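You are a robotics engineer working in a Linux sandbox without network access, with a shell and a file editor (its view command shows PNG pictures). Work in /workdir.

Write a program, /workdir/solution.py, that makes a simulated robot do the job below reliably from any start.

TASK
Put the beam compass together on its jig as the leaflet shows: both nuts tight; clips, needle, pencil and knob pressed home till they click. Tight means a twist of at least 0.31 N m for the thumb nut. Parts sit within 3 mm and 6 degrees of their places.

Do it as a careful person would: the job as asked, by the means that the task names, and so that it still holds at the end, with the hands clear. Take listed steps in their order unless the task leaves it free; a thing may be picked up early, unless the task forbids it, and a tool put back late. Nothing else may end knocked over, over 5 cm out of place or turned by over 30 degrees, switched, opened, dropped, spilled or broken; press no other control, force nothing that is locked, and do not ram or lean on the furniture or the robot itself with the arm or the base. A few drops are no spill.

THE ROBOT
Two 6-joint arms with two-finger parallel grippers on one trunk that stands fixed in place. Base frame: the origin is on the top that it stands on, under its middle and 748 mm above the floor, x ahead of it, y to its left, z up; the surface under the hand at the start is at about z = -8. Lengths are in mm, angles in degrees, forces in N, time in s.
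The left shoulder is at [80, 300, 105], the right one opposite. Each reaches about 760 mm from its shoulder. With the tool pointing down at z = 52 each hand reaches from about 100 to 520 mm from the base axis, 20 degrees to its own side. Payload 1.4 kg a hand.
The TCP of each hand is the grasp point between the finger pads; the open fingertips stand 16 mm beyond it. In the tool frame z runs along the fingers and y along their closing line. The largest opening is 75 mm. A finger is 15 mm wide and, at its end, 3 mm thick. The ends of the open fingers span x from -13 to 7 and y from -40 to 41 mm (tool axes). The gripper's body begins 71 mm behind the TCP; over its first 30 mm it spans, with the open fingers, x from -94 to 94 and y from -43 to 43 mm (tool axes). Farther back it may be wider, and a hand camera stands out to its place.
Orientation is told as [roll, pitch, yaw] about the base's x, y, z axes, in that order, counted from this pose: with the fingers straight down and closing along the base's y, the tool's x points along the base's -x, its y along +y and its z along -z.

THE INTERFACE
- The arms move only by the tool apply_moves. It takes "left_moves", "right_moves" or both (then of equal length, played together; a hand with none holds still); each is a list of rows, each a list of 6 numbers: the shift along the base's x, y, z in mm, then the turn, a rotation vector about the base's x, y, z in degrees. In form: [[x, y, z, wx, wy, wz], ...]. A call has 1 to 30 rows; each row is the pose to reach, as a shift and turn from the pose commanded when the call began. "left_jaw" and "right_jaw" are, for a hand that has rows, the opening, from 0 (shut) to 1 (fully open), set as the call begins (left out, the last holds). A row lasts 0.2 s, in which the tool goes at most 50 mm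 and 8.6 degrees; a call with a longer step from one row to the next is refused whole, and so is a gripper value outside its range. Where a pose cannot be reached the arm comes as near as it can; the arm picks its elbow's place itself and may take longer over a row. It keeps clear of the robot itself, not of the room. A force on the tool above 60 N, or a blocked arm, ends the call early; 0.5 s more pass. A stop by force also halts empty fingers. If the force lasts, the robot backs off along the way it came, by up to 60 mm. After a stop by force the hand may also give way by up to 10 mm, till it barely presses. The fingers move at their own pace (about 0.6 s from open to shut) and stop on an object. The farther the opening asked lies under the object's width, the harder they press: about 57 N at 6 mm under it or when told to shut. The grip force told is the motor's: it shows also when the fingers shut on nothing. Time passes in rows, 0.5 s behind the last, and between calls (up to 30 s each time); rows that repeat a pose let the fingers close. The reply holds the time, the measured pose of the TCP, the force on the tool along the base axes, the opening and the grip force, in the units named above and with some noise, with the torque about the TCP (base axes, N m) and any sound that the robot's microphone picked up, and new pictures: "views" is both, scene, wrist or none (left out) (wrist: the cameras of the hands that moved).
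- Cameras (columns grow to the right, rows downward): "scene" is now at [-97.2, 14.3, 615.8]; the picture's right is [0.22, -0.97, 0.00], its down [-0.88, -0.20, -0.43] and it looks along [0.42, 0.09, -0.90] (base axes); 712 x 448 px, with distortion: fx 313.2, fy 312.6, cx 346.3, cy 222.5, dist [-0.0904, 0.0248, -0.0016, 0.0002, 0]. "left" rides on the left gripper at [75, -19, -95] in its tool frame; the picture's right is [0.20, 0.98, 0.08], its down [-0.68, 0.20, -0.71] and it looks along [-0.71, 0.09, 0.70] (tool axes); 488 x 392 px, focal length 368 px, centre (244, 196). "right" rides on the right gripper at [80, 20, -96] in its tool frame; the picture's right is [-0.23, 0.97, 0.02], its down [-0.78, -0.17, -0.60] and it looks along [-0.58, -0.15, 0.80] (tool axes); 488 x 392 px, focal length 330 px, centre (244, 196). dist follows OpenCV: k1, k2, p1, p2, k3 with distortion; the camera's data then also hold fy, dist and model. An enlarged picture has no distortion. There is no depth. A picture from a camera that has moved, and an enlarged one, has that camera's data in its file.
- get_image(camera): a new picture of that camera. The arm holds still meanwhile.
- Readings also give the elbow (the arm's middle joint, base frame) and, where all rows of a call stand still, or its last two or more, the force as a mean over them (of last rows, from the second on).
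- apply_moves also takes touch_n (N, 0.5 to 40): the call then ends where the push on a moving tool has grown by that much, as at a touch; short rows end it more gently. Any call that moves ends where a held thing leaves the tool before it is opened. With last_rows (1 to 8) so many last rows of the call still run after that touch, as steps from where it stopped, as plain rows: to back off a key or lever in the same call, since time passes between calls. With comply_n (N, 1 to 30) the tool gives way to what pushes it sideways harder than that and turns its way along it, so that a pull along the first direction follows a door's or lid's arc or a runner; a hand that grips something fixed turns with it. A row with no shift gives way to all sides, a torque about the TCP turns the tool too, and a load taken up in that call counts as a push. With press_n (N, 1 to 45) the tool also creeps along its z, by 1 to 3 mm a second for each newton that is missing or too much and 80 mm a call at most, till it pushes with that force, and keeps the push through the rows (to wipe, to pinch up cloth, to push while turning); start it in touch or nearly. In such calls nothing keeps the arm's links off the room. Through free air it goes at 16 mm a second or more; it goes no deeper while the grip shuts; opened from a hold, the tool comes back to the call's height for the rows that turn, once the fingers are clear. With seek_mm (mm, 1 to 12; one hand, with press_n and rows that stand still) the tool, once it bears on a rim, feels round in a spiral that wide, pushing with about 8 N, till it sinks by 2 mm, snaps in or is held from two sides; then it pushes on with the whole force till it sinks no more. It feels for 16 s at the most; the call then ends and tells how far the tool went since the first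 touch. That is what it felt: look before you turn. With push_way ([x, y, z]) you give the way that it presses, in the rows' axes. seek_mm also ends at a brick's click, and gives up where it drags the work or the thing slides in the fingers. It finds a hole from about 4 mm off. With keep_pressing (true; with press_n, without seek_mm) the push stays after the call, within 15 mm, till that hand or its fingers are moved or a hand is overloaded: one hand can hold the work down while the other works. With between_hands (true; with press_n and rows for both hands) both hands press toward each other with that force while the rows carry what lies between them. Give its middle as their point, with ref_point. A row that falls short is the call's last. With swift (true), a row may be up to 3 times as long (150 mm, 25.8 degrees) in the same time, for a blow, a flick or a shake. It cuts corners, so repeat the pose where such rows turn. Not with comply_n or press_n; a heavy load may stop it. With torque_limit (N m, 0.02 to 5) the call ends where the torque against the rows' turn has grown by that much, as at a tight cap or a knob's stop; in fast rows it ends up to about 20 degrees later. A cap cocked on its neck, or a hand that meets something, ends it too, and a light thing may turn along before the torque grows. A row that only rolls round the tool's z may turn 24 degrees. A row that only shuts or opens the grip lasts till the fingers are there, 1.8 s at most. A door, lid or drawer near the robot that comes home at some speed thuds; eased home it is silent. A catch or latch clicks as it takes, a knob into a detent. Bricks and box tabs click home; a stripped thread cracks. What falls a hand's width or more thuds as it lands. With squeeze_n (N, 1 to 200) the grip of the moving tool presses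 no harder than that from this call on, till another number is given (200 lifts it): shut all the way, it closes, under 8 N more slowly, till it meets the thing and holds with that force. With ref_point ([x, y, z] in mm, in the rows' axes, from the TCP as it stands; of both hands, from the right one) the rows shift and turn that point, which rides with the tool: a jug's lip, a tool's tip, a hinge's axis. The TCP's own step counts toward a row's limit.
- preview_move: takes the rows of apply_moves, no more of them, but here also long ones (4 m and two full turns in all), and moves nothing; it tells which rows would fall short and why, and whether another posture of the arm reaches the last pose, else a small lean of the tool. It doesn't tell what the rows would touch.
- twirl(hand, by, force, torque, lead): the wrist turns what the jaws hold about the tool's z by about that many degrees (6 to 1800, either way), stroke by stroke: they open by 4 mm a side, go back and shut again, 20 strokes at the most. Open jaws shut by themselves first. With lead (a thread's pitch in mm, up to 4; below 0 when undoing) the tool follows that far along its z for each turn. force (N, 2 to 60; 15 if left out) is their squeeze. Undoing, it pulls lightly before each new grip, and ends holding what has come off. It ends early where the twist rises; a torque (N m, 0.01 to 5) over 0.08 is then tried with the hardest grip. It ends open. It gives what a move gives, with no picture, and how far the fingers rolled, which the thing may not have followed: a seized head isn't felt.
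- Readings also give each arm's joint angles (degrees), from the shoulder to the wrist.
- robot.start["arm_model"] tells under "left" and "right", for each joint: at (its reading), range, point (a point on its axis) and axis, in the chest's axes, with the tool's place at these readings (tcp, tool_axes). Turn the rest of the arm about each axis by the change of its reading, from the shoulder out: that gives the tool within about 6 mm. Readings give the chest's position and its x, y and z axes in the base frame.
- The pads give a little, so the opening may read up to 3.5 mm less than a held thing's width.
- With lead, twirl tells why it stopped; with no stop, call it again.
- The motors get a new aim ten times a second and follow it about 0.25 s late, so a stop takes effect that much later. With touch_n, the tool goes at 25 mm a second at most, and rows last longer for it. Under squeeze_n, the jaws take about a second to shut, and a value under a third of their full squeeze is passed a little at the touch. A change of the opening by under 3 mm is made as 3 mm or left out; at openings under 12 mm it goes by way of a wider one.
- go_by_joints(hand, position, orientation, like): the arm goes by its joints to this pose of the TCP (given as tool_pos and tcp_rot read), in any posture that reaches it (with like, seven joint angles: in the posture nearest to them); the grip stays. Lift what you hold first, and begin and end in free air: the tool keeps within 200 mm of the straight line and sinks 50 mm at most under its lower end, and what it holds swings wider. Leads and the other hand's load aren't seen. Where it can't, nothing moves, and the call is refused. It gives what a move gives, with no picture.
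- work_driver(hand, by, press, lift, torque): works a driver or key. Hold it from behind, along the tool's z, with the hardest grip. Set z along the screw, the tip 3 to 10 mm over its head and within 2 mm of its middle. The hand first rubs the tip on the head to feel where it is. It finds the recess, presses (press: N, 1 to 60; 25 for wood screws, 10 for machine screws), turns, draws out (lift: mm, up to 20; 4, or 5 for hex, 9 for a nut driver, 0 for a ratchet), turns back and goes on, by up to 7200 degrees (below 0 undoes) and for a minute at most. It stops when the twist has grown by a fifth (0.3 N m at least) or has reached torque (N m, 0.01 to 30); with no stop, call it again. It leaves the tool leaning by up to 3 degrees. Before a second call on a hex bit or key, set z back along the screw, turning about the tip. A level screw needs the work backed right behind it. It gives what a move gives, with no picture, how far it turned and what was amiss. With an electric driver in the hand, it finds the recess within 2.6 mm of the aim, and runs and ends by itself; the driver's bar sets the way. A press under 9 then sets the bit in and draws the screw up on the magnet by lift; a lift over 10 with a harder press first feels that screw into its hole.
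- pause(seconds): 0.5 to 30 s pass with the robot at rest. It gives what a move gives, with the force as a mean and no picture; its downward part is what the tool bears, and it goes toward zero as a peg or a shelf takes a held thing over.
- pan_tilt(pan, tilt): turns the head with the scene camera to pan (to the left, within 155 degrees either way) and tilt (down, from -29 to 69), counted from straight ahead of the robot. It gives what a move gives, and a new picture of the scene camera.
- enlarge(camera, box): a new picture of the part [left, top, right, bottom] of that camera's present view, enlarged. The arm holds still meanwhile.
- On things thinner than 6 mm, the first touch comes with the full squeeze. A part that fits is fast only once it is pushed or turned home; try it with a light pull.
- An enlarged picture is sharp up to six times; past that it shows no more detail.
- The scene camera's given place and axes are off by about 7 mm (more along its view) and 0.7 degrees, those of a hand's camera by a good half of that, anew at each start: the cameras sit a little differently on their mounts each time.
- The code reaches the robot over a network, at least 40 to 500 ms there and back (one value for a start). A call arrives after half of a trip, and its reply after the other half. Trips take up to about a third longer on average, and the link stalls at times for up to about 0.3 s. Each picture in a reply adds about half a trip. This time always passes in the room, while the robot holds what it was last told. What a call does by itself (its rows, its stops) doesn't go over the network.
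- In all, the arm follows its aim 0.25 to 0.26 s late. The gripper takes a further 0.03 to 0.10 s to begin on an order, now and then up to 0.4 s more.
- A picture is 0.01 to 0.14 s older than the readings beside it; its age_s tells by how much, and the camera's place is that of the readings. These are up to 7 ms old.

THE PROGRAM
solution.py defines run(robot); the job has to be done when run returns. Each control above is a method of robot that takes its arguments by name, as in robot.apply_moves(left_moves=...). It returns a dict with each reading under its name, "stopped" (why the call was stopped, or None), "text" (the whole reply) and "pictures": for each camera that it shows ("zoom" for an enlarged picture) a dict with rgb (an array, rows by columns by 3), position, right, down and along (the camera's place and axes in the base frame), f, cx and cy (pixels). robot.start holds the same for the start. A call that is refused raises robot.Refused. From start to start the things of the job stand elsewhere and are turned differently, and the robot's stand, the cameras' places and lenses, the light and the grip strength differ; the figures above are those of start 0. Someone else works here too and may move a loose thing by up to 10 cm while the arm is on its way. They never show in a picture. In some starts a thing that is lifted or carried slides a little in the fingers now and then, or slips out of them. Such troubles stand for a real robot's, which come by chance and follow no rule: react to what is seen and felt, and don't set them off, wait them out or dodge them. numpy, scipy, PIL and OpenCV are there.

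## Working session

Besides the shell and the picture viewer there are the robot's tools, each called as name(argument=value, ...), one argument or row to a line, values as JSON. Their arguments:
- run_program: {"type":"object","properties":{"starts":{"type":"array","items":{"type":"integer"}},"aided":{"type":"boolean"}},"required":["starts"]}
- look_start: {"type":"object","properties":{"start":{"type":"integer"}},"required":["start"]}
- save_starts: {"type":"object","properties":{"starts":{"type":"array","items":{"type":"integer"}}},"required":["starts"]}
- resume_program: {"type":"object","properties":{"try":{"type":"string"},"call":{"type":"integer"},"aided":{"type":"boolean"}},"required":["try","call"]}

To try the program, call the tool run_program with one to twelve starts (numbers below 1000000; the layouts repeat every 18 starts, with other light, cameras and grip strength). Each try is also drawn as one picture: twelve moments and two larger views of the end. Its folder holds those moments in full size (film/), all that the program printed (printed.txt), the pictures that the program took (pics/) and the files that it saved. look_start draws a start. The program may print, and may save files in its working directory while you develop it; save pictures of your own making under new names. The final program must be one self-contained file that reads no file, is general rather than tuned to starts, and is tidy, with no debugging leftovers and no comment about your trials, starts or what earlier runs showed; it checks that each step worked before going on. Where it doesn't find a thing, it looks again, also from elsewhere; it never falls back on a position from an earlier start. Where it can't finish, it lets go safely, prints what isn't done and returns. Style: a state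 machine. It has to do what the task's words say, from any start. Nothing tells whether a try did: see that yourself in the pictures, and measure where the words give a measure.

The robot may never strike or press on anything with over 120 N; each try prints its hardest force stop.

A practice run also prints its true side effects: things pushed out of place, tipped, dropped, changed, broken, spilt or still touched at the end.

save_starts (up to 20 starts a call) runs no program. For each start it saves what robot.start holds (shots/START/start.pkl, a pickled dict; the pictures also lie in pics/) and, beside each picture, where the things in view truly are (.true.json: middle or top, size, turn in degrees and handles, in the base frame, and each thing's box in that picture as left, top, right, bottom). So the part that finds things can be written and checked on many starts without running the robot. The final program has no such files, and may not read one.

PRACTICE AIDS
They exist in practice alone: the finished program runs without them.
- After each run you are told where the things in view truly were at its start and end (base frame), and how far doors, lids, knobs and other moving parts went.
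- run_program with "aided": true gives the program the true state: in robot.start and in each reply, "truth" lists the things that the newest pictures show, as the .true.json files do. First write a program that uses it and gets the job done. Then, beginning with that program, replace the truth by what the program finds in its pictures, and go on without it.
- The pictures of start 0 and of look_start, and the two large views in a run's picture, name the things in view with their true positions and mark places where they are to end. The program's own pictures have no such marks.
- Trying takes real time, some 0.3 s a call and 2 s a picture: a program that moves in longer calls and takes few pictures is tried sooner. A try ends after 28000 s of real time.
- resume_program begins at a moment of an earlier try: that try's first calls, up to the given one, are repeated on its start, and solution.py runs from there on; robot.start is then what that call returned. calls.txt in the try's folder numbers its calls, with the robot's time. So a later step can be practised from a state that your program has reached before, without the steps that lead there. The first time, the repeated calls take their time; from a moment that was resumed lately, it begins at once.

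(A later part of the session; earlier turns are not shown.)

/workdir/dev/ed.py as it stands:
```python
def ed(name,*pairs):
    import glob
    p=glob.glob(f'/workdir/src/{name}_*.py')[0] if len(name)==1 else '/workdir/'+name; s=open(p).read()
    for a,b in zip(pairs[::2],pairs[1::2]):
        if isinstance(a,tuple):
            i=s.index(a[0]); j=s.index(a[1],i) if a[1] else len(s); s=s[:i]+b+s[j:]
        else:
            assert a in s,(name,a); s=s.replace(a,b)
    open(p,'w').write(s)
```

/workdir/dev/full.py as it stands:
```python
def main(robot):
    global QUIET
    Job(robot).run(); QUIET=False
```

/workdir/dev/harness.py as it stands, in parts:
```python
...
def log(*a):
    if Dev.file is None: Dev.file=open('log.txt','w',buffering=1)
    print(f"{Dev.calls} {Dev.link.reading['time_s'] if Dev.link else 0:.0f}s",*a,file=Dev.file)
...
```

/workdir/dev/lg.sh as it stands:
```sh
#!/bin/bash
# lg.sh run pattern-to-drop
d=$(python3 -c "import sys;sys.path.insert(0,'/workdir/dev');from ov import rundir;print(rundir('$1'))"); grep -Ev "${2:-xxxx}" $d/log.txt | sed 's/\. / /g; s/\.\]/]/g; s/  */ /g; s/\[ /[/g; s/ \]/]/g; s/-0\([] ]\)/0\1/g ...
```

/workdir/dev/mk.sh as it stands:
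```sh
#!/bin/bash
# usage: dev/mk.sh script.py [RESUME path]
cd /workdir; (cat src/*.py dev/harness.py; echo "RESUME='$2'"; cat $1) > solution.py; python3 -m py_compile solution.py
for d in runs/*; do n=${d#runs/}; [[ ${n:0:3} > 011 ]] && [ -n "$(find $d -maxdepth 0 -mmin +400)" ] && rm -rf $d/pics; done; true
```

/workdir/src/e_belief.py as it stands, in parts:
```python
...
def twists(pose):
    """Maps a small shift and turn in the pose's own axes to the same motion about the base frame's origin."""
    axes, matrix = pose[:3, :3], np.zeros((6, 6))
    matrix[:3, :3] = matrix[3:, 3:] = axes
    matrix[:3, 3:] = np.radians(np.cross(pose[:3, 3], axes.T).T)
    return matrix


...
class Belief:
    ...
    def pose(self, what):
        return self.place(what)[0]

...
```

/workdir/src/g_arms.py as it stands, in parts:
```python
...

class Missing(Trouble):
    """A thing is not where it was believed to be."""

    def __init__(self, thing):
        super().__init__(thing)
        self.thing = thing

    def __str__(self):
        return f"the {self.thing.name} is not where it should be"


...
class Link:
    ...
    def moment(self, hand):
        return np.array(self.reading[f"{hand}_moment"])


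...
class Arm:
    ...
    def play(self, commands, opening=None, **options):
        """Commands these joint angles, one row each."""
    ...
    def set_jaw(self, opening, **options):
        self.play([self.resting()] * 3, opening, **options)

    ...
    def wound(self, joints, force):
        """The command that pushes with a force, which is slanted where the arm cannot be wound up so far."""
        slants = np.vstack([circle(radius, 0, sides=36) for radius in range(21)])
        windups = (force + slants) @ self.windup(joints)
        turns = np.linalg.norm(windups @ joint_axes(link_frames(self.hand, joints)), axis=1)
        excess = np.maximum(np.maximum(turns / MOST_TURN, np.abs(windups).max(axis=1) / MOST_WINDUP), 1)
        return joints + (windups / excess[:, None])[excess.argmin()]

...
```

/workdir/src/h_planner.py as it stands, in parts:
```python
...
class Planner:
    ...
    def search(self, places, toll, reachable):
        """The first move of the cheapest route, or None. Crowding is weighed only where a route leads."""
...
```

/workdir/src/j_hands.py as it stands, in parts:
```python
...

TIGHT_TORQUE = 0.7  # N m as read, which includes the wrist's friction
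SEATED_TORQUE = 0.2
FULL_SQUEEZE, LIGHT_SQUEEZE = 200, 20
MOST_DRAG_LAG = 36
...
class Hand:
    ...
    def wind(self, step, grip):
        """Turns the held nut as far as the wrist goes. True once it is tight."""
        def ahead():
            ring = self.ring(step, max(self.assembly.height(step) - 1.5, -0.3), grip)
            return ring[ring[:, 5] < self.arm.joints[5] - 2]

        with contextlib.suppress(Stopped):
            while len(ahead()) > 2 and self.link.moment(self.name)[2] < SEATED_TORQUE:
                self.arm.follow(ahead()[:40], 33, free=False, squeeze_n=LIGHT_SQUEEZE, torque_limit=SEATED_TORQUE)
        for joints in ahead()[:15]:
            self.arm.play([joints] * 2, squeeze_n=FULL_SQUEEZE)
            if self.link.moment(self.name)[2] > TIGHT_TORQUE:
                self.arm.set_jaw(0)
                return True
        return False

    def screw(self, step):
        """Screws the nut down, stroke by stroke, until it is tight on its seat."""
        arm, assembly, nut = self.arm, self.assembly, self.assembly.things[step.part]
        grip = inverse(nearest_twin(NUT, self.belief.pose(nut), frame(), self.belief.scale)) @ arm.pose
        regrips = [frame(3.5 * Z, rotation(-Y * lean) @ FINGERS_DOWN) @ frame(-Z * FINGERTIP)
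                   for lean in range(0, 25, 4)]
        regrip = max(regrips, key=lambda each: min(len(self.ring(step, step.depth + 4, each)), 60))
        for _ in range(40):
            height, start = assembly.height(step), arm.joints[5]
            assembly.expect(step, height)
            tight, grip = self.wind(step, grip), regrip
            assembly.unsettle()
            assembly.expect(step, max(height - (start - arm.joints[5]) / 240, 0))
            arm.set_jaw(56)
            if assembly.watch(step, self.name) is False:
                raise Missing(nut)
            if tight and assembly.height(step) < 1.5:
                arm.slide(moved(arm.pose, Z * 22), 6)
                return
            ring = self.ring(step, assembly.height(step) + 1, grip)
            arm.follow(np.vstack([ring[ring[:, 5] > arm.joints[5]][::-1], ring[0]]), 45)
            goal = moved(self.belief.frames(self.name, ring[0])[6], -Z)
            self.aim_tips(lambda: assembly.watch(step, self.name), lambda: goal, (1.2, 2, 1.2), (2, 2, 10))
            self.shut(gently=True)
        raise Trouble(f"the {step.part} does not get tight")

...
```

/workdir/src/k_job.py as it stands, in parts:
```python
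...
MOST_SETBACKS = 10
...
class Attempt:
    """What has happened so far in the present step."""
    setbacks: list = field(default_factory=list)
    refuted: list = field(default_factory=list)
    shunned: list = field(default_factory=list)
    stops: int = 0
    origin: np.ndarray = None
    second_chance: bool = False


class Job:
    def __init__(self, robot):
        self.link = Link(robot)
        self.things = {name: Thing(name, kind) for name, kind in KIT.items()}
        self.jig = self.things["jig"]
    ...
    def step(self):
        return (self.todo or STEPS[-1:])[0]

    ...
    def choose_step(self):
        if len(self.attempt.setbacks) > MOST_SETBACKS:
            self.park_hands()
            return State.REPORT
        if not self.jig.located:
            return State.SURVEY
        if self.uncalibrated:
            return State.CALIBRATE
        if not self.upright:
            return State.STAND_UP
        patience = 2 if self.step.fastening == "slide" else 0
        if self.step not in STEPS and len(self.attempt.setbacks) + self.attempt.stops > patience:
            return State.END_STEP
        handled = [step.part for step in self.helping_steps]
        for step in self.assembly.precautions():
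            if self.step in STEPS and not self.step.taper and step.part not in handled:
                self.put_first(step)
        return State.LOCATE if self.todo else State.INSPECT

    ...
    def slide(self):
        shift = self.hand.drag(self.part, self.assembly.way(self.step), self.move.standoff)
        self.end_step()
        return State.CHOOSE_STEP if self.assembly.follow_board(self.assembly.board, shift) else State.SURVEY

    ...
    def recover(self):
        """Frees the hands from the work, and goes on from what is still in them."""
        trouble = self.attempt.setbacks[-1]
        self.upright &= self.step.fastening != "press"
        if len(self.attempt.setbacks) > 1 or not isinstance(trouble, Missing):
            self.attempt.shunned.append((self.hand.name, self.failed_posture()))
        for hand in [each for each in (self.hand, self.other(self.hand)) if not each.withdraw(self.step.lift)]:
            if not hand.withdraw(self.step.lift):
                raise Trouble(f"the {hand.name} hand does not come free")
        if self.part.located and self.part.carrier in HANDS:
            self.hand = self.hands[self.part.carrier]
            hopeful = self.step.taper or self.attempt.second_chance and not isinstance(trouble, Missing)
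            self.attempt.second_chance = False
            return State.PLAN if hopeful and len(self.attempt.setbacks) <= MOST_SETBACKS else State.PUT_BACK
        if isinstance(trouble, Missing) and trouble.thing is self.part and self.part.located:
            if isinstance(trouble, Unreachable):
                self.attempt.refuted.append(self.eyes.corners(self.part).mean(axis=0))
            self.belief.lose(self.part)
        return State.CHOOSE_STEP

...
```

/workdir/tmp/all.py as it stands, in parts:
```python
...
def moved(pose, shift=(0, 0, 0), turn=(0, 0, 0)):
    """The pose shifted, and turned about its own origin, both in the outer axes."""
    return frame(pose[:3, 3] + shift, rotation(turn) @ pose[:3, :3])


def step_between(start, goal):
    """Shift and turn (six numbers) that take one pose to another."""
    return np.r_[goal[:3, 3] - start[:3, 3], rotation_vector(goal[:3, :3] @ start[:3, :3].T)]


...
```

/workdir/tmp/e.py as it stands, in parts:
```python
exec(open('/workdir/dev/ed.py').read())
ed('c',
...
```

```bash
cd /workdir && python3 - <<'EOF'
exec(open('/workdir/dev/ed.py').read())
ed('g','''class Missing(Trouble):
''','''class Harmful(Trouble):
    """Another try at the step would do harm."""


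class Missing(Trouble):
''')
ed('j','''TIGHT_TORQUE = 0.7  # N m as read, which includes the wrist's friction
SEATED_TORQUE = 0.2
''','''SEATED_TORQUE, LASTING_TORQUE, TIGHT_TORQUE = 0.2, 0.55, 0.7  # N m as read, which includes the wrist's friction
PUSH_PER_TORQUE = 20
MOST_JIG_TURN = 15
''','''        """Turns the held nut as far as the wrist goes. True once it is tight."""
''','''        """Turns the held nut as far as the wrist goes. True once it is tight.

        The more the nut resists, the harder the hand pushes down on it, so that the jig does not turn along."""
''',('''        for joints in ahead()[:15]:
''','''    def screw(self'''),'''        twists, tight = [0], False
        for joints in ahead()[:15]:
            self.arm.play([self.arm.wound(joints, -Z * PUSH_PER_TORQUE * twists[-1])] * 2, squeeze_n=FULL_SQUEEZE)
            twists.append(max(self.link.moment(self.name)[2], 0))
            tight = twists[-1] > TIGHT_TORQUE or sum(twists[-4:]) > 4 * LASTING_TORQUE
            if tight:
                break
        if max(twists) > SEATED_TORQUE:
            self.arm.set_jaw(0)
        return tight

''','''        for _ in range(40):
            height, start''','''        jig = self.belief.pose(assembly.jig)
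        for _ in range(40):
            height, start''','''                arm.slide(moved(arm.pose, Z * 22), 6)
                return
''','''                arm.slide(moved(arm.pose, Z * 22), 6)
                return
            if abs(step_between(jig, self.belief.pose(assembly.jig))[5]) > MOST_JIG_TURN:
                raise Harmful(f"the jig turns along with the {step.part}")
''')
ed('k','''    second_chance: bool = False

''','''    second_chance: bool = False

    @property
    def hopeless(self):
        return len(self.setbacks) > MOST_SETBACKS or any(isinstance(each, Harmful) for each in self.setbacks)

''','''        if len(self.attempt.setbacks) > MOST_SETBACKS:
''','''        if self.attempt.hopeless:
''','''            hopeful = self.step.taper or self.attempt.second_chance and not isinstance(trouble, Missing)
''','''            keep_hold = self.step.taper or self.attempt.second_chance and not isinstance(trouble, Missing)
''','''State.PLAN if hopeful and len(self.attempt.setbacks) <= MOST_SETBACKS else''','''State.PLAN if keep_hold and not self.attempt.hopeless else''')
EOF
sed -n '/def wind/,/def stand_up/p' src/j_hands.py; dev/mk.sh dev/full.py; cat src/*.py | awk 'length>120'
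# strokes that ended with a torque stop in logged runs: how many 3-degree steps until tight
python3 - <<'EOF'
import glob,re,collections
c=collections.Counter(); f2=collections.Counter()
for f in glob.glob('/workdir/runs/0[45]*/log.txt'):
    last=None
    for l in open(f):
        if 'torque grew' in l: last=int(l.split()[0])
        m=re.search(r' wind (\S+) (\S+) (\w+)',l)
        if m:
            if last: (c if m[3]=='True' else f2)[int(l.split()[0])-last-1-(m[3]=='True')]+=1
            last=None
print(sorted(c.items())); print(sorted(f2.items()))
EOF
```

```text
    def wind(self, step, grip):
        """Turns the held nut as far as the wrist goes. True once it is tight.

        The more the nut resists, the harder the hand pushes down on it, so that the jig does not turn along."""
        def ahead():
            ring = self.ring(step, max(self.assembly.height(step) - 1.5, -0.3), grip)
            return ring[ring[:, 5] < self.arm.joints[5] - 2]

        with contextlib.suppress(Stopped):
            while len(ahead()) > 2 and self.link.moment(self.name)[2] < SEATED_TORQUE:
                self.arm.follow(ahead()[:40], 33, free=False, squeeze_n=LIGHT_SQUEEZE, torque_limit=SEATED_TORQUE)
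        twists, tight = [0], False
        for joints in ahead()[:15]:
            self.arm.play([self.arm.wound(joints, -Z * PUSH_PER_TORQUE * twists[-1])] * 2, squeeze_n=FULL_SQUEEZE)
            twists.append(max(self.link.moment(self.name)[2], 0))
            tight = twists[-1] > TIGHT_TORQUE or sum(twists[-4:]) > 4 * LASTING_TORQUE
            if tight:
                break
        if max(twists) > SEATED_TORQUE:
            self.arm.set_jaw(0)
        return tight

    def screw(self, step):
        """Screws the nut down, stroke by stroke, until it is tight on its seat."""
        arm, assembly, nut = self.arm, self.assembly, self.assembly.things[step.part]
        grip = inverse(nearest_twin(NUT, self.belief.pose(nut), frame(), self.belief.scale)) @ arm.pose
        regrips = [frame(3.5 * Z, rotation(-Y * lean) @ FINGERS_DOWN) @ frame(-Z * FINGERTIP)
                   for lean in range(0, 25, 4)]
        regrip = max(regrips, key=lambda each: min(len(self.ring(step, step.depth + 4, each)), 60))
        jig = self.belief.pose(assembly.jig)
        for _ in range(40):
            height, start = assembly.height(step), arm.joints[5]
            assembly.expect(step, height)
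            tight, grip = self.wind(step, grip), regrip
            assembly.unsettle()
            assembly.expect(step, max(height - (start - arm.joints[5]) / 240, 0))
            arm.set_jaw(56)
            if assembly.watch(step, self.name) is False:
                raise Missing(nut)
            if tight and assembly.height(step) < 1.5:
                arm.slide(moved(arm.pose, Z * 22), 6)
                return
            if abs(step_between(jig, self.belief.pose(assembly.jig))[5]) > MOST_JIG_TURN:
                raise Harmful(f"the jig turns along with the {step.part}")
            ring = self.ring(step, assembly.height(step) + 1, grip)
            arm.follow(np.vstack([ring[ring[:, 5] > arm.joints[5]][::-1], ring[0]]), 45)
            goal = moved(self.belief.frames(self.name, ring[0])[6], -Z)
            self.aim_tips(lambda: assembly.watch(step, self.name), lambda: goal, (1.2, 2, 1.2), (2, 2, 10))
            self.shut(gently=True)
        raise Trouble(f"the {step.part} does not get tight")

    def stand_up(self, beam, move):
[(3, 1), (4, 16), (5, 31), (6, 20), (7, 12), (8, 2), (10, 1)]
[(1, 3), (15, 1)]
```

run_program(
  starts=[262,263,264,265,266,267,268,269,270,271],
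)

```text
start 262: the program ran to its end; ended at 2343 s after 1601 calls; force stops 0; side effects: none; picture: runs/061_start262/film.png
truly, at the start (base frame, mm): needle head middle [366.0, 181.0, 16.0], turned 109.0 degrees; pencil head middle [336.0, 416.0, 25.0], turned -133.0 degrees; compass beam middle [293.0, -145.0, 6.0], turned 6.0 degrees; pressure pad middle [254.0, 369.0, 11.0], turned -81.0 degrees; pressure pad middle [266.0, 290.0, 11.0], turned 88.0 degrees; thumb nut middle [208.0, 344.0, 6.0], turned 125.0 degrees; end clip middle [277.0, -245.0, 5.0], turned 104.0 degrees; thumb nut middle [327.0, 272.0, 6.0], turned 81.0 degrees; end clip middle [230.0, -199.0, -3.0], turned 84.0 degrees; compass needle middle [266.0, -186.0, 49.0], turned 72.0 degrees; holder pencil middle [279.0, -216.0, 57.0], turned -100.0 degrees; wooden knob middle [395.0, -37.0, 1.0], turned 36.0 degrees; beam board middle [375.0, -203.0, 20.0], turned -84.0 degrees; head board middle [265.0, 330.0, -1.0], turned -81.0 degrees; white t-shirt middle [437.0, -474.0, 29.0], its own corners (two of the hem, then the upper outer ends) [[427.0, -412.0, -4.0], [441.0, -474.0, -4.0], [350.0, -527.0, -4.0], [506.0, -414.0, -4.0]], the middle of its top edge [447.0, -564.0, -2.0], 19% lying open; laundry tray middle [431.0, -474.0, 20.0], turned -81.0 degrees
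truly, at the end (base frame, mm): needle head middle [276.0, 140.0, 68.0], turned -81.0 degrees; pencil head middle [297.0, 2.0, 68.0], turned -81.0 degrees; compass beam middle [299.0, 73.0, 70.0], turned 99.0 degrees; pressure pad middle [289.0, 141.0, 81.0], turned 97.0 degrees; thumb nut middle [309.0, 4.0, 92.0], turned 105.0 degrees; end clip middle [284.0, 176.0, 74.0], turned 98.0 degrees; thumb nut middle [288.0, 141.0, 92.0], turned 142.0 degrees; end clip middle [315.0, -30.0, 74.0], turned -81.0 degrees; compass needle middle [261.0, 137.0, 64.0], turned 109.0 degrees; holder pencil middle [282.0, -1.0, 69.0], turned -65.0 degrees; wooden knob middle [260.0, 137.0, 117.0], turned -174.0 degrees; white t-shirt middle [437.0, -474.0, 29.0], its own corners (two of the hem, then the upper outer ends) [[427.0, -412.0, -4.0], [441.0, -474.0, -4.0], [350.0, -527.0, -4.0], [506.0, -414.0, -4.0]], the middle of its top edge [447.0, -564.0, -2.0], 19% lying open; head board middle [265.0, 330.0, -1.0], turned -81.0 degrees; laundry tray middle [431.0, -474.0, 20.0], turned -81.0 degrees; beam board middle [374.0, -205.0, 20.0], turned -84.0 degrees; flag middle [300.0, 610.0, 9.0], its own corners [[284.0, 531.0, -5.0], [239.0, 621.0, -9.0], [233.0, 687.0, -9.0], [400.0, 592.0, -8.0]], 36% lying open
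VERIFY: the pencil head does not sit well
INSERT: the clip 1 does not enter
CARRY: the left arm did not get there: stopped in row 6 (left hand): the held thing left the tool; the commanded pose is now the measured one
VERIFY: the knob is not where it should be
The compass is assembled.

start 263: the program ran to its end; ended at 2104 s after 1349 calls; force stops 0; side effects: none; picture: runs/061_start263/film.png
truly, at the start (base frame, mm): needle head middle [405.0, 287.0, 37.0], turned -81.0 degrees; pencil head middle [362.0, 369.0, 37.0], turned -135.0 degrees; compass beam middle [292.0, -288.0, 26.0], turned 171.0 degrees; pressure pad middle [324.0, 338.0, 20.0], turned -88.0 degrees; pressure pad middle [326.0, 262.0, 20.0], turned -88.0 degrees; thumb nut middle [249.0, 319.0, 15.0], turned 144.0 degrees; end clip middle [365.0, -136.0, 7.0], turned -21.0 degrees; thumb nut middle [401.0, 106.0, 7.0], turned 110.0 degrees; end clip middle [171.0, -127.0, 10.0], turned 82.0 degrees; compass needle middle [184.0, -171.0, 70.0], turned -99.0 degrees; holder pencil middle [176.0, -223.0, 75.0], turned -99.0 degrees; wooden knob middle [314.0, -178.0, 22.0], turned 21.0 degrees; head board middle [331.0, 300.0, 8.0], turned -88.0 degrees; beam board middle [300.0, -238.0, 34.0], turned -99.0 degrees; flag middle [441.0, 538.0, 18.0], its own corners [[403.0, 467.0, 4.0], [386.0, 567.0, 0.0], [400.0, 631.0, 0.0], [532.0, 492.0, 1.0]], 36% lying open; white t-shirt middle [261.0, -539.0, 38.0], its own corners (two of the hem, then the upper outer ends) [[269.0, -478.0, 5.0], [265.0, -541.0, 5.0], [162.0, -565.0, 4.0], [345.0, -502.0, 4.0]], the middle of its top edge [245.0, -629.0, 7.0], 19% lying open
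truly, at the end (base frame, mm): needle head middle [285.0, 104.0, 88.0], turned -98.0 degrees; pencil head middle [264.0, -53.0, 88.0], turned -98.0 degrees; compass beam middle [289.0, 24.0, 90.0], turned -98.0 degrees; pressure pad middle [299.0, 103.0, 103.0], turned -98.0 degrees; thumb nut middle [299.0, 103.0, 115.0], turned 68.0 degrees; end clip middle [304.0, 142.0, 95.0], turned 82.0 degrees; thumb nut middle [278.0, -55.0, 115.0], turned 74.0 degrees; end clip middle [273.0, -93.0, 95.0], turned -96.0 degrees; compass needle middle [267.0, 107.0, 83.0], turned -23.0 degrees; holder pencil middle [246.0, -50.0, 89.0], turned -23.0 degrees; wooden knob middle [267.0, 107.0, 144.0], turned -44.0 degrees; head board middle [331.0, 300.0, 8.0], turned -88.0 degrees; white t-shirt middle [261.0, -539.0, 38.0], its own corners (two of the hem, then the upper outer ends) [[269.0, -478.0, 5.0], [265.0, -541.0, 5.0], [162.0, -565.0, 4.0], [345.0, -502.0, 4.0]], the middle of its top edge [245.0, -629.0, 7.0], 19% lying open; beam board middle [300.0, -241.0, 34.0], turned -98.0 degrees; laundry tray middle [255.0, -537.0, 26.0], turned -98.0 degrees; flag middle [441.0, 538.0, 18.0], its own corners [[403.0, 467.0, 4.0], [386.0, 567.0, 0.0], [400.0, 631.0, 0.0], [532.0, 492.0, 1.0]], 36% lying open
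APPROACH: the clip 1 is not where it was
TAKE: the left hand does not get into place
PRESS: the left arm did not get there: out of reach
VERIFY: the knob does not sit well
The compass is assembled.

start 264: the program ran to its end; ended at 1740 s after 1269 calls; force stops 0; side effects: none; picture: runs/061_start264/film.png
truly, at the start (base frame, mm): needle head middle [303.0, 306.0, 31.0], turned -148.0 degrees; pencil head middle [263.0, 405.0, 31.0], turned -67.0 degrees; compass beam middle [162.0, -87.0, 4.0], turned -84.0 degrees; pressure pad middle [223.0, 319.0, 16.0], turned -88.0 degrees; thumb nut middle [357.0, 418.0, 3.0], turned -115.0 degrees; end clip middle [359.0, -37.0, 3.0], turned -108.0 degrees; thumb nut middle [158.0, 327.0, 12.0], turned 177.0 degrees; end clip middle [391.0, -153.0, 12.0], turned -167.0 degrees; compass needle middle [212.0, -201.0, 59.0], turned 130.0 degrees; holder pencil middle [215.0, -142.0, 64.0], turned -163.0 degrees; wooden knob middle [374.0, -107.0, 16.0], turned 170.0 degrees; beam board middle [330.0, -170.0, 27.0], turned -82.0 degrees; head board middle [228.0, 355.0, 5.0], turned -88.0 degrees; white t-shirt middle [342.0, -483.0, 35.0], its own corners (two of the hem, then the upper outer ends) [[339.0, -421.0, 2.0], [346.0, -484.0, 2.0], [250.0, -527.0, 2.0], [417.0, -430.0, 2.0]], the middle of its top edge [343.0, -574.0, 4.0], 19% lying open; laundry tray middle [336.0, -482.0, 23.0], turned -87.0 degrees; compass leaflet middle [569.0, 89.0, 129.0], turned -87.0 degrees
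truly, at the end (base frame, mm): compass beam middle [162.0, -87.0, 4.0], turned -84.0 degrees; end clip middle [359.0, -37.0, 3.0], turned -108.0 degrees; end clip middle [392.0, -152.0, 12.0], turned -169.0 degrees; compass needle middle [222.0, -183.0, 59.0], turned 153.0 degrees; holder pencil middle [217.0, -136.0, 64.0], turned -165.0 degrees; wooden knob middle [375.0, -102.0, 16.0], turned 154.0 degrees; white t-shirt middle [342.0, -483.0, 35.0], its own corners (two of the hem, then the upper outer ends) [[339.0, -421.0, 2.0], [346.0, -484.0, 2.0], [250.0, -527.0, 2.0], [417.0, -430.0, 2.0]], the middle of its top edge [343.0, -574.0, 4.0], 19% lying open; laundry tray middle [336.0, -482.0, 23.0], turned -87.0 degrees; beam board middle [331.0, -167.0, 27.0], turned -84.0 degrees
truly, parts that move: light switch rocker turns from -7 (shut) to 7 (open) degrees: 7 at the start, 7 to 7 on the way, 7 at the end
APPROACH: the beam is not where it was
TAKE: the beam is not where it should be
APPROACH: the beam is not where it was
APPROACH: the beam is not where it was
LOCATE: the beam was not found
LOCATE: the beam was not found
APPROACH: the beam is not where it was
LOCATE: the beam was not found
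LOCATE: the beam was not found
APPROACH: the beam is not where it was
APPROACH: the beam is not where it was
Not done: beam, pad 1, pad 2, nut 1, nut 2, clip 1, clip 2, needle, pencil, knob

start 265: the program ran to its end; ended at 1758 s after 1219 calls; force stops 0; side effects: none; picture: runs/061_start265/film.png
truly, at the start (base frame, mm): needle head middle [272.0, 295.0, 20.0], turned -138.0 degrees; pencil head middle [448.0, 390.0, 29.0], turned 161.0 degrees; compass beam middle [299.0, -262.0, 18.0], turned 168.0 degrees; pressure pad middle [408.0, 360.0, 14.0], turned -94.0 degrees; pressure pad middle [403.0, 284.0, 14.0], turned -94.0 degrees; thumb nut middle [330.0, 409.0, 6.0], turned 160.0 degrees; end clip middle [276.0, -188.0, 9.0], turned -13.0 degrees; thumb nut middle [474.0, 159.0, 0.0], turned 108.0 degrees; end clip middle [415.0, -126.0, 0.0], turned -88.0 degrees; compass needle middle [204.0, -147.0, 59.0], turned 144.0 degrees; holder pencil middle [194.0, -196.0, 64.0], turned -102.0 degrees; wooden knob middle [181.0, -76.0, 4.0], turned -152.0 degrees; head board middle [411.0, 322.0, 2.0], turned -94.0 degrees; beam board middle [309.0, -215.0, 25.0], turned -102.0 degrees; white t-shirt middle [257.0, -486.0, 32.0], its own corners (two of the hem, then the upper outer ends) [[271.0, -426.0, -1.0], [260.0, -488.0, -1.0], [156.0, -503.0, -2.0], [344.0, -457.0, -2.0]], the middle of its top edge [233.0, -574.0, 0.0], 19% lying open; compass jig middle [332.0, 64.0, 37.0], turned -105.0 degrees
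truly, at the end (base frame, mm): needle head middle [352.0, 136.0, 75.0], turned -104.0 degrees; pencil head middle [315.0, -8.0, 76.0], turned -105.0 degrees; compass beam middle [346.0, 60.0, 78.0], turned -104.0 degrees; pressure pad middle [365.0, 132.0, 90.0], turned -105.0 degrees; thumb nut middle [328.0, -11.0, 101.0], turned 130.0 degrees; end clip middle [374.0, 167.0, 82.0], turned 75.0 degrees; thumb nut middle [365.0, 132.0, 101.0], turned 142.0 degrees; end clip middle [319.0, -47.0, 82.0], turned -104.0 degrees; compass needle middle [336.0, 140.0, 72.0], turned -156.0 degrees; holder pencil middle [299.0, -4.0, 77.0], turned -118.0 degrees; wooden knob middle [336.0, 140.0, 128.0], turned -134.0 degrees; white t-shirt middle [257.0, -486.0, 32.0], its own corners (two of the hem, then the upper outer ends) [[271.0, -426.0, -1.0], [260.0, -488.0, -1.0], [156.0, -503.0, -2.0], [344.0, -457.0, -2.0]], the middle of its top edge [233.0, -574.0, 0.0], 19% lying open; head board middle [411.0, 322.0, 2.0], turned -94.0 degrees; laundry tray middle [251.0, -484.0, 21.0], turned -103.0 degrees; beam board middle [308.0, -215.0, 25.0], turned -102.0 degrees
The compass is assembled.

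start 266: the program ran to its end; ended at 2329 s after 1417 calls; force stops 0; side effects: none; picture: runs/061_start266/film.png
truly, at the start (base frame, mm): needle head middle [344.0, 161.0, 22.0], turned 137.0 degrees; pencil head middle [356.0, 350.0, 31.0], turned 72.0 degrees; compass beam middle [264.0, -263.0, 20.0], turned 1.0 degrees; pressure pad middle [258.0, 320.0, 17.0], turned -77.0 degrees; pressure pad middle [276.0, 242.0, 17.0], turned -77.0 degrees; thumb nut middle [161.0, 281.0, 12.0], turned 173.0 degrees; end clip middle [142.0, -195.0, 12.0], turned 1.0 degrees; thumb nut middle [239.0, 213.0, 12.0], turned -113.0 degrees; end clip middle [319.0, -163.0, 12.0], turned 136.0 degrees; compass needle middle [150.0, -209.0, 58.0], turned 111.0 degrees; holder pencil middle [153.0, -177.0, 63.0], turned 50.0 degrees; wooden knob middle [134.0, -110.0, 8.0], turned -24.0 degrees; head board middle [273.0, 282.0, 5.0], turned -77.0 degrees; beam board middle [263.0, -219.0, 27.0], turned -89.0 degrees; white t-shirt middle [294.0, -536.0, 35.0], its own corners (two of the hem, then the upper outer ends) [[294.0, -474.0, 2.0], [298.0, -537.0, 2.0], [199.0, -574.0, 1.0], [372.0, -488.0, 2.0]], the middle of its top edge [289.0, -627.0, 4.0], 19% lying open; flag middle [336.0, 556.0, 15.0], its own corners [[307.0, 480.0, 1.0], [278.0, 577.0, -3.0], [283.0, 642.0, -3.0], [432.0, 521.0, -2.0]], 36% lying open
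truly, at the end (base frame, mm): needle head middle [236.0, 96.0, 74.0], turned -90.0 degrees; pencil head middle [235.0, -44.0, 74.0], turned -91.0 degrees; compass beam middle [248.0, 26.0, 77.0], turned 89.0 degrees; pressure pad middle [249.0, 96.0, 88.0], turned -92.0 degrees; thumb nut middle [249.0, 96.0, 98.0], turned -7.0 degrees; end clip middle [249.0, 131.0, 80.0], turned -91.0 degrees; thumb nut middle [247.0, -44.0, 98.0], turned -49.0 degrees; end clip middle [247.0, -78.0, 80.0], turned -91.0 degrees; compass needle middle [221.0, 96.0, 71.0], turned 34.0 degrees; holder pencil middle [219.0, -43.0, 75.0], turned -16.0 degrees; wooden knob middle [221.0, 96.0, 124.0], turned 70.0 degrees; white t-shirt middle [294.0, -536.0, 35.0], its own corners (two of the hem, then the upper outer ends) [[294.0, -474.0, 2.0], [298.0, -537.0, 2.0], [199.0, -574.0, 1.0], [372.0, -488.0, 2.0]], the middle of its top edge [289.0, -627.0, 4.0], 19% lying open; head board middle [273.0, 282.0, 5.0], turned -77.0 degrees; laundry tray middle [288.0, -535.0, 23.0], turned -91.0 degrees; beam board middle [262.0, -216.0, 27.0], turned -88.0 degrees; flag middle [336.0, 556.0, 15.0], its own corners [[307.0, 480.0, 1.0], [278.0, 577.0, -3.0], [283.0, 642.0, -3.0], [432.0, 521.0, -2.0]], 36% lying open
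truly, parts that move: light switch rocker turns from -7 (shut) to 7 (open) degrees: 7 at the start, 7 to 7 on the way, 7 at the end
CARRY: the right arm has no free way
The compass is assembled.

start 267: the program ran to its end; ended at 2427 s after 1459 calls; force stops 0; side effects: none; picture: runs/061_start267/film.png
truly, at the start (base frame, mm): needle head middle [402.0, 337.0, 37.0], turned -64.0 degrees; pencil head middle [225.0, 249.0, 37.0], turned -106.0 degrees; compass beam middle [325.0, -314.0, 25.0], turned 177.0 degrees; pressure pad middle [306.0, 319.0, 20.0], turned -87.0 degrees; pressure pad middle [310.0, 237.0, 20.0], turned -87.0 degrees; thumb nut middle [264.0, 318.0, 15.0], turned 160.0 degrees; end clip middle [261.0, -282.0, 16.0], turned -177.0 degrees; thumb nut middle [418.0, 143.0, 6.0], turned -129.0 degrees; end clip middle [362.0, -283.0, 16.0], turned -7.0 degrees; compass needle middle [205.0, -210.0, 69.0], turned -93.0 degrees; holder pencil middle [203.0, -262.0, 75.0], turned -166.0 degrees; wooden knob middle [284.0, -225.0, 21.0], turned -119.0 degrees; head board middle [314.0, 278.0, 7.0], turned -87.0 degrees; beam board middle [327.0, -264.0, 33.0], turned -93.0 degrees; flag middle [402.0, 539.0, 17.0], its own corners [[372.0, 465.0, 4.0], [344.0, 562.0, 0.0], [350.0, 627.0, 0.0], [497.0, 503.0, 1.0]], 36% lying open; white t-shirt middle [341.0, -552.0, 38.0], its own corners (two of the hem, then the upper outer ends) [[343.0, -489.0, 4.0], [345.0, -553.0, 4.0], [246.0, -588.0, 4.0], [420.0, -505.0, 4.0]], the middle of its top edge [335.0, -642.0, 6.0], 19% lying open
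truly, at the end (base frame, mm): needle head middle [295.0, 91.0, 87.0], turned -92.0 degrees; pencil head middle [291.0, -68.0, 87.0], turned -92.0 degrees; compass beam middle [307.0, 12.0, 90.0], turned -92.0 degrees; pressure pad middle [309.0, 91.0, 102.0], turned -93.0 degrees; pressure pad middle [305.0, -68.0, 102.0], turned -92.0 degrees; thumb nut middle [309.0, 91.0, 114.0], turned -116.0 degrees; end clip middle [304.0, -107.0, 94.0], turned -90.0 degrees; thumb nut middle [305.0, -68.0, 114.0], turned 6.0 degrees; end clip middle [311.0, 130.0, 94.0], turned 88.0 degrees; compass needle middle [277.0, 91.0, 83.0], turned -154.0 degrees; holder pencil middle [273.0, -67.0, 88.0], turned -137.0 degrees; wooden knob middle [277.0, 91.0, 144.0], turned -150.0 degrees; beam board middle [327.0, -261.0, 33.0], turned -92.0 degrees; white t-shirt middle [341.0, -552.0, 38.0], its own corners (two of the hem, then the upper outer ends) [[343.0, -489.0, 4.0], [345.0, -553.0, 4.0], [246.0, -588.0, 4.0], [420.0, -505.0, 4.0]], the middle of its top edge [335.0, -642.0, 6.0], 19% lying open; head board middle [314.0, 278.0, 7.0], turned -87.0 degrees; laundry tray middle [335.0, -550.0, 27.0], turned -92.0 degrees
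truly, parts that move: light switch rocker turns from -7 (shut) to 7 (open) degrees: 7 at the start, 7 to 7 on the way, 7 at the end
VERIFY: the knob is not where it should be
The compass is assembled.

start 268: the program ran to its end; ended at 1947 s after 1268 calls; force stops 0; side effects: none; picture: runs/061_start268/film.png
truly, at the start (base frame, mm): needle head middle [179.0, 42.0, 28.0], turned 143.0 degrees; pencil head middle [354.0, 141.0, 28.0], turned 51.0 degrees; compass beam middle [402.0, -431.0, 16.0], turned -169.0 degrees; pressure pad middle [254.0, 155.0, 15.0], turned -78.0 degrees; pressure pad middle [270.0, 81.0, 15.0], turned -78.0 degrees; thumb nut middle [227.0, 204.0, -1.0], turned 51.0 degrees; end clip middle [455.0, -243.0, -1.0], turned 164.0 degrees; thumb nut middle [412.0, -20.0, -1.0], turned 62.0 degrees; end clip middle [450.0, -331.0, 8.0], turned 54.0 degrees; compass needle middle [274.0, -364.0, 56.0], turned -79.0 degrees; wooden knob middle [419.0, -389.0, 13.0], turned 86.0 degrees; beam board middle [393.0, -386.0, 24.0], turned -79.0 degrees; flag middle [328.0, 406.0, 11.0], its own corners [[311.0, 327.0, -3.0], [266.0, 418.0, -7.0], [262.0, 483.0, -7.0], [427.0, 387.0, -6.0]], 36% lying open; compass jig middle [308.0, -133.0, 35.0], turned -82.0 degrees; head board middle [268.0, 119.0, 2.0], turned -78.0 degrees; compass leaflet middle [611.0, -118.0, 125.0], turned -82.0 degrees
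truly, at the end (base frame, mm): needle head middle [300.0, -62.0, 73.0], turned -82.0 degrees; pencil head middle [320.0, -204.0, 73.0], turned -82.0 degrees; compass beam middle [323.0, -131.0, 75.0], turned 98.0 degrees; pressure pad middle [313.0, -59.0, 86.0], turned -84.0 degrees; thumb nut middle [313.0, -60.0, 97.0], turned -117.0 degrees; end clip middle [308.0, -25.0, 79.0], turned 98.0 degrees; thumb nut middle [333.0, -202.0, 97.0], turned 12.0 degrees; end clip middle [338.0, -237.0, 79.0], turned 99.0 degrees; compass needle middle [284.0, -64.0, 69.0], turned -83.0 degrees; holder pencil middle [305.0, -206.0, 74.0], turned -53.0 degrees; wooden knob middle [284.0, -64.0, 124.0], turned 163.0 degrees; flag middle [328.0, 406.0, 11.0], its own corners [[311.0, 327.0, -3.0], [266.0, 418.0, -7.0], [262.0, 483.0, -7.0], [427.0, 387.0, -6.0]], 36% lying open; beam board middle [393.0, -385.0, 24.0], turned -79.0 degrees; compass jig middle [308.0, -134.0, 35.0], turned -82.0 degrees; head board middle [268.0, 119.0, 2.0], turned -78.0 degrees
truly, parts that move: light switch rocker turns from -7 (shut) to 7 (open) degrees: 7 at the start, 7 to 7 on the way, 7 at the end
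VERIFY: the pencil is not where it should be
The compass is assembled.

start 269: the program ran to its end; ended at 1462 s after 1148 calls; force stops 0; side effects: none; picture: runs/061_start269/film.png
truly, at the start (base frame, mm): needle head middle [465.0, 199.0, 27.0], turned -175.0 degrees; pencil head middle [301.0, 305.0, 20.0], turned 174.0 degrees; compass beam middle [409.0, -285.0, 8.0], turned -95.0 degrees; pressure pad middle [357.0, 244.0, 13.0], turned -86.0 degrees; pressure pad middle [362.0, 170.0, 13.0], turned -86.0 degrees; thumb nut middle [437.0, 276.0, 8.0], turned 19.0 degrees; end clip middle [300.0, -327.0, 7.0], turned 154.0 degrees; thumb nut middle [295.0, 182.0, 8.0], turned -44.0 degrees; end clip middle [302.0, -277.0, 7.0], turned 107.0 degrees; compass needle middle [251.0, -280.0, 56.0], turned -86.0 degrees; holder pencil middle [254.0, -329.0, 61.0], turned -86.0 degrees; wooden knob middle [197.0, -296.0, 3.0], turned -157.0 degrees; beam board middle [369.0, -317.0, 23.0], turned -86.0 degrees; head board middle [365.0, 207.0, 0.0], turned -86.0 degrees; flag middle [446.0, 467.0, 10.0], its own corners [[413.0, 394.0, -4.0], [389.0, 492.0, -8.0], [398.0, 557.0, -8.0], [540.0, 427.0, -7.0]], 36% lying open; compass jig middle [313.0, -56.0, 34.0], turned -94.0 degrees
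truly, at the end (base frame, mm): needle head middle [320.0, -257.0, 27.0], turned 59.0 degrees; pencil head middle [403.0, -118.0, 27.0], turned 61.0 degrees; compass beam middle [348.0, -188.0, 19.0], turned 60.0 degrees; pressure pad middle [384.0, -107.0, 27.0], turned 61.0 degrees; thumb nut middle [377.0, -104.0, 35.0], turned 135.0 degrees; end clip middle [229.0, -341.0, 7.0], turned 135.0 degrees; thumb nut middle [296.0, -243.0, 33.0], turned -170.0 degrees; end clip middle [247.0, -295.0, 7.0], turned 86.0 degrees; compass needle middle [198.0, -280.0, 56.0], turned -106.0 degrees; holder pencil middle [186.0, -327.0, 61.0], turned -106.0 degrees; wooden knob middle [146.0, -258.0, 2.0], turned -28.0 degrees; beam board middle [297.0, -355.0, 23.0], turned -106.0 degrees; head board middle [365.0, 207.0, 0.0], turned -86.0 degrees; white t-shirt middle [339.0, -620.0, 30.0], its own corners (two of the hem, then the upper outer ends) [[343.0, -558.0, -3.0], [343.0, -621.0, -3.0], [243.0, -652.0, -4.0], [420.0, -577.0, -4.0]], the middle of its top edge [330.0, -710.0, -1.0], 19% lying open; laundry tray middle [333.0, -618.0, 21.0], turned -94.0 degrees
VERIFY: the pencil head does not sit well
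SCREW: the left hand does not get into place
INSERT: the nut 2 does not get over its seat
SCREW: the nut 2 is not where it should be
CARRY: the right arm did not get there: stopped in row 6 (right hand): the held thing left the tool; the commanded pose is now the measured one
INSERT: the nut 2 does not get over its seat
INSERT: the nut 2 does not get over its seat
SCREW: the nut 2 is not where it should be
APPROACH: the nut 2 is not where it was
APPROACH: the nut 2 is not where it was
PLAN: no hand can bring the nut 2 to its place
APPROACH: the nut 2 is not where it was
Not done: nut 2, clip 1, clip 2, needle, pencil, knob

start 270: the program ran to its end; ended at 2579 s after 1344 calls; force stops 0; side effects: none; picture: runs/061_start270/film.png
truly, at the start (base frame, mm): needle head middle [433.0, 241.0, 31.0], turned 9.0 degrees; pencil head middle [418.0, 399.0, 21.0], turned -126.0 degrees; compass beam middle [354.0, -254.0, 19.0], turned 179.0 degrees; pressure pad middle [381.0, 340.0, 14.0], turned -104.0 degrees; pressure pad middle [365.0, 272.0, 14.0], turned -104.0 degrees; thumb nut middle [241.0, 392.0, 0.0], turned -175.0 degrees; end clip middle [209.0, -158.0, 9.0], turned 161.0 degrees; thumb nut middle [218.0, 304.0, 0.0], turned 68.0 degrees; end clip middle [280.0, -139.0, 9.0], turned 130.0 degrees; compass needle middle [232.0, -153.0, 62.0], turned -91.0 degrees; holder pencil middle [235.0, -220.0, 67.0], turned -3.0 degrees; wooden knob middle [407.0, -66.0, 5.0], turned 167.0 degrees; head board middle [378.0, 305.0, 1.0], turned -104.0 degrees; beam board middle [355.0, -204.0, 27.0], turned -91.0 degrees; white t-shirt middle [359.0, -505.0, 32.0], its own corners (two of the hem, then the upper outer ends) [[360.0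, -443.0, -2.0], [363.0, -506.0, -2.0], [264.0, -542.0, -2.0], [438.0, -458.0, -2.0]], the middle of its top edge [354.0, -595.0, 0.0], 19% lying open; laundry tray middle [353.0, -504.0, 22.0], turned -91.0 degrees
truly, at the end (base frame, mm): needle head middle [309.0, 136.0, 80.0], turned -92.0 degrees; pencil head middle [306.0, -21.0, 80.0], turned -91.0 degrees; compass beam middle [321.0, 57.0, 83.0], turned -91.0 degrees; pressure pad middle [323.0, 136.0, 95.0], turned -92.0 degrees; thumb nut middle [323.0, 136.0, 107.0], turned -65.0 degrees; end clip middle [319.0, -60.0, 87.0], turned -91.0 degrees; thumb nut middle [319.0, -22.0, 107.0], turned -68.0 degrees; end clip middle [324.0, 175.0, 87.0], turned 90.0 degrees; compass needle middle [292.0, 136.0, 76.0], turned -25.0 degrees; holder pencil middle [288.0, -21.0, 81.0], turned 14.0 degrees; wooden knob middle [291.0, 136.0, 136.0], turned -139.0 degrees; white t-shirt middle [359.0, -505.0, 32.0], its own corners (two of the hem, then the upper outer ends) [[360.0, -443.0, -2.0], [363.0, -506.0, -2.0], [264.0, -542.0, -2.0], [438.0, -458.0, -2.0]], the middle of its top edge [354.0, -595.0, 0.0], 19% lying open; head board middle [378.0, 305.0, 1.0], turned -104.0 degrees; laundry tray middle [353.0, -504.0, 22.0], turned -91.0 degrees; beam board middle [355.0, -203.0, 27.0], turned -92.0 degrees; flag middle [415.0, 586.0, 11.0], its own corners [[385.0, 511.0, -3.0], [357.0, 608.0, -7.0], [363.0, 674.0, -7.0], [510.0, 550.0, -6.0]], 36% lying open
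truly, parts that move: light switch rocker turns from -7 (shut) to 7 (open) degrees: 7 at the start, 7 to 7 on the way, 7 at the end
TAKE: the nut 1 is not where it should be
CARRY: the clip 1 is not where it should be
The compass is assembled.

start 271: the program ran to its end; ended at 2564 s after 1360 calls; force stops 0; side effects: none; picture: runs/061_start271/film.png
truly, at the start (base frame, mm): needle head middle [521.0, 470.0, 30.0], turned -32.0 degrees; pencil head middle [531.0, 407.0, 30.0], turned 70.0 degrees; compass beam middle [319.0, -102.0, 19.0], turned 173.0 degrees; pressure pad middle [452.0, 521.0, 15.0], turned -115.0 degrees; pressure pad middle [422.0, 457.0, 15.0], turned -115.0 degrees; thumb nut middle [377.0, 569.0, 10.0], turned 13.0 degrees; end clip middle [400.0, 49.0, 1.0], turned -57.0 degrees; thumb nut middle [516.0, 326.0, 1.0], turned -92.0 degrees; end clip middle [256.0, -8.0, 10.0], turned -44.0 degrees; compass needle middle [213.0, 8.0, 61.0], turned -97.0 degrees; holder pencil middle [206.0, -42.0, 66.0], turned -97.0 degrees; wooden knob middle [305.0, 61.0, 6.0], turned 168.0 degrees; white t-shirt middle [276.0, -335.0, 32.0], its own corners (two of the hem, then the upper outer ends) [[291.0, -275.0, -1.0], [280.0, -337.0, -1.0], [175.0, -350.0, -2.0], [363.0, -307.0, -2.0]], the middle of its top edge [251.0, -422.0, 1.0], 19% lying open; laundry tray middle [271.0, -332.0, 20.0], turned -104.0 degrees; beam board middle [325.0, -54.0, 27.0], turned -97.0 degrees; head board middle [443.0, 487.0, 2.0], turned -115.0 degrees
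truly, at the end (base frame, mm): needle head middle [368.0, 299.0, 78.0], turned -104.0 degrees; pencil head middle [332.0, 152.0, 78.0], turned -104.0 degrees; compass beam middle [364.0, 222.0, 81.0], turned 76.0 degrees; pressure pad middle [382.0, 296.0, 93.0], turned -105.0 degrees; pressure pad middle [346.0, 149.0, 93.0], turned -106.0 degrees; thumb nut middle [345.0, 148.0, 104.0], turned 165.0 degrees; end clip middle [391.0, 333.0, 85.0], turned 77.0 degrees; thumb nut middle [382.0, 296.0, 104.0], turned -85.0 degrees; end clip middle [337.0, 112.0, 85.0], turned -104.0 degrees; compass needle middle [352.0, 303.0, 74.0], turned -45.0 degrees; holder pencil middle [316.0, 156.0, 79.0], turned -40.0 degrees; wooden knob middle [352.0, 303.0, 132.0], turned 109.0 degrees; white t-shirt middle [276.0, -335.0, 32.0], its own corners (two of the hem, then the upper outer ends) [[291.0, -275.0, -1.0], [280.0, -337.0, -1.0], [175.0, -350.0, -2.0], [363.0, -307.0, -2.0]], the middle of its top edge [251.0, -422.0, 1.0], 19% lying open; laundry tray middle [271.0, -332.0, 20.0], turned -104.0 degrees; compass jig middle [349.0, 225.0, 38.0], turned -104.0 degrees; head board middle [443.0, 487.0, 2.0], turned -115.0 degrees
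BRACE: the right hand does not get into place
VERIFY: the knob is not where it should be
The compass is assembled.
```

```bash
cd /workdir; cp -r src bak/src_061; dev/lg.sh 061:264 'nudge|CHECKP|miss| aim|see .*(jig|head|board|pencil|needle)| dip' 150 | grep -i "beam\|TROUBLE\|SURVEY" | cut -d' ' -f1,3- | head -70
```

```text
18 exam scene beam board 0.84 [339 -160 19] up [0 0 1]
80 exam scene beam 0.19 [335 -236 14] up [0 1 0]
81 exam scene beam 0.44 [201 50 -11] up [0 1 0]
82 exam scene beam 0.35 [286 -92 -5] up [0 1 0]
83 exam scene beam 0.17 [328 -358 4] up [0 0 1]
84 exam scene beam 0.17 [304 -358 7] up [0 0 1]
85 exam scene beam 0.19 [330 -244 -1] up [0 1 0]
93 exam scene beam 0.31 [201 55 -10] up [0 1 0]
95 exam scene beam 0 [222 -591 -4] up [0 1 0]
96 exam scene beam 0 [200 -672 -4] up [0 1 0]
97 exam scene beam 0 [209 -645 -4] up [0 1 0]
99 exam scene beam 0 [87 -402 -4] up [0 1 0]
101 SURVEY 0.942 jig[246 76 34] leaflet[554 99 117] beam board[331 -158 20] needle head[296 306 24] pencil head[257 406 21] pencil[213 -132 57] n
272 exam scene beam 0.16 [331 -234 26] up [-0.1 1 0]
279 exam scene beam 0.37 [208 57 1] up [0 1 0]
280 exam scene beam 0.21 [310 -92 4] up [0 0 1]
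281 exam scene beam 0.17 [317 -362 9] up [0 0 1]
282 exam scene beam 0.25 [309 -93 5] up [0 0 1]
283 exam scene beam 0.17 [344 -242 4] up [0 1 0]
295 exam scene beam 0.49 [208 86 2] up [0 1 0]
297 exam scene beam 0 [230 -616 4] up [0 1 0]
298 exam scene beam 0 [238 -595 4] up [0 1 0]
299 exam scene beam 0 [222 -653 4] up [0 1 0]
301 exam scene beam 0 [92 -410 4] up [0 1 0]
303 exam right beam 0.63 [334 -228 27] up [0 1 0]
303 see right beam True [0.65 e0.69 b0.70 c0.87 sh1.00 su0] [0.65 e0.69 b0.70 c0.87 sh1.00 su0] d 0.9mm 0.8deg
309 see right beam False [0.42 e0.47 b0.48 c0.84 sh0.55 su6] [0.55 e0.62 b0.63 c0.80 sh0.53 su8] d 0.0mm 0.0deg
310 exam right beam 0.54 [331 -227 19] up [0 1 0]
312 exam right beam 0.4 [336 -237 19] up [0.1 1 0]
313 TROUBLE approach the beam is not where it was
321 exam scene beam 0.16 [358 -234 18] up [0 1 0]
328 exam scene beam 0.45 [208 49 1] up [0 1 0]
329 exam scene beam 0.31 [307 -101 13] up [0 1 0]
330 exam scene beam 0.2 [323 -361 5] up [0 1 0]
331 exam scene beam 0.52 [22 -305 7] up [0 1 0]
332 exam scene beam 0.19 [341 -241 6] up [0 1 0]
342 exam scene beam 0 [231 -608 5] up [0 1 0]
343 exam scene beam 0 [209 -694 5] up [0 1 0]
344 exam scene beam 0 [232 -609 5] up [0 1 0]
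345 exam scene beam 0 [82 -500 5] up [0 1 0]
347 exam scene beam 0 [89 -413 5] up [0 1 0]
349 exam right beam 0.22 [328 -239 16] up [-0.1 1 0]
351 exam right beam 0.5 [326 -222 23] up [0 1 0]
352 exam right beam 0.52 [327 -224 15] up [0.1 1 0]
353 exam right beam 0.51 [328 -229 0] up [0 1 0]
354 exam right beam 0 [273 -377 5] up [0 1 0]
355 exam right beam 0.13 [584 -187 16] up [0.1 0 1]
358 exam right beam 0.69 [335 -228 26] up [0 1 0]
358 see right beam True [0.69 e0.73 b0.74 c0.86 sh0.72 su0] d 0.7mm 0.0deg
364 see right beam True [0.55 e0.63 b0.64 c0.81 sh0.55 su9] [0.57 e0.62 b0.63 c0.81 sh0.54 su2] d 5.7mm 1.7deg
364 exam settle beam [0 0 0]
364 PLAN beam right hand_over cost 22.0 open 35 lean 1/45 cpu 1.3
366 PLAN beam right hand_over cost 22.0 open 35 lean 1/45 cpu 1.0
370 see right beam True [0.51 e0.56 b0.57 c0.80 sh0.52 su4] [0.56 e0.61 b0.62 c0.79 sh0.55 su0] d 1.4mm 0.3deg
372 see right beam True [0.51 e0.63 b0.65 c0.79 sh0.53 su23] [0.58 e0.64 b0.65 c0.79 sh0.53 su2] d 4.3mm 1.4deg
374 see right beam False [0.50 e0.56 b0.57 c0.78 sh0.51 su3] [0.52 e0.57 b0.58 c0.78 sh0.51 su1] d 0.0mm 0.0deg
375 see right beam True [0.58 e0.63 b0.65 c0.78 sh0.53 su1] [0.58 e0.64 b0.66 c0.78 sh0.53 su1] d 2.5mm 0.7deg
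377 see right beam True [0.55 e0.63 b0.64 c0.77 sh0.54 su5] [0.57 e0.63 b0.64 c0.77 sh0.53 su0] d 1.3mm 0.4deg
379 see right beam True [0.57 e0.63 b0.64 c0.77 sh0.54 su1] [0.58 e0.64 b0.65 c0.77 sh0.54 su0] d 0.8mm 0.1deg
381 see right beam True [0.57 e0.63 b0.64 c0.77 sh0.54 su1] [0.58 e0.64 b0.65 c0.78 sh0.54 su0] d 0.4mm 0.1deg
383 TROUBLE take the beam is not where it should be
395 exam scene beam 0.22 [275 39 78] up [0 1 0]
396 exam scene beam 0.16 [356 -235 17] up [0 1 0]
403 exam scene beam 0.36 [209 48 -2] up [0 1 0]
404 exam scene beam 0.24 [279 -95 8] up [0 0 1]
405 exam scene beam 0.16 [307 -362 9] up [0 0 1]
406 exam scene beam 0.52 [24 -308 -1] up [0 1 0]
407 exam scene beam 0.2 [330 -242 7] up [0 1 0]
417 exam scene beam 0 [231 -608 5] up [0 1 0]
418 exam scene beam 0 [212 -692 5] up [0 1 0]
```

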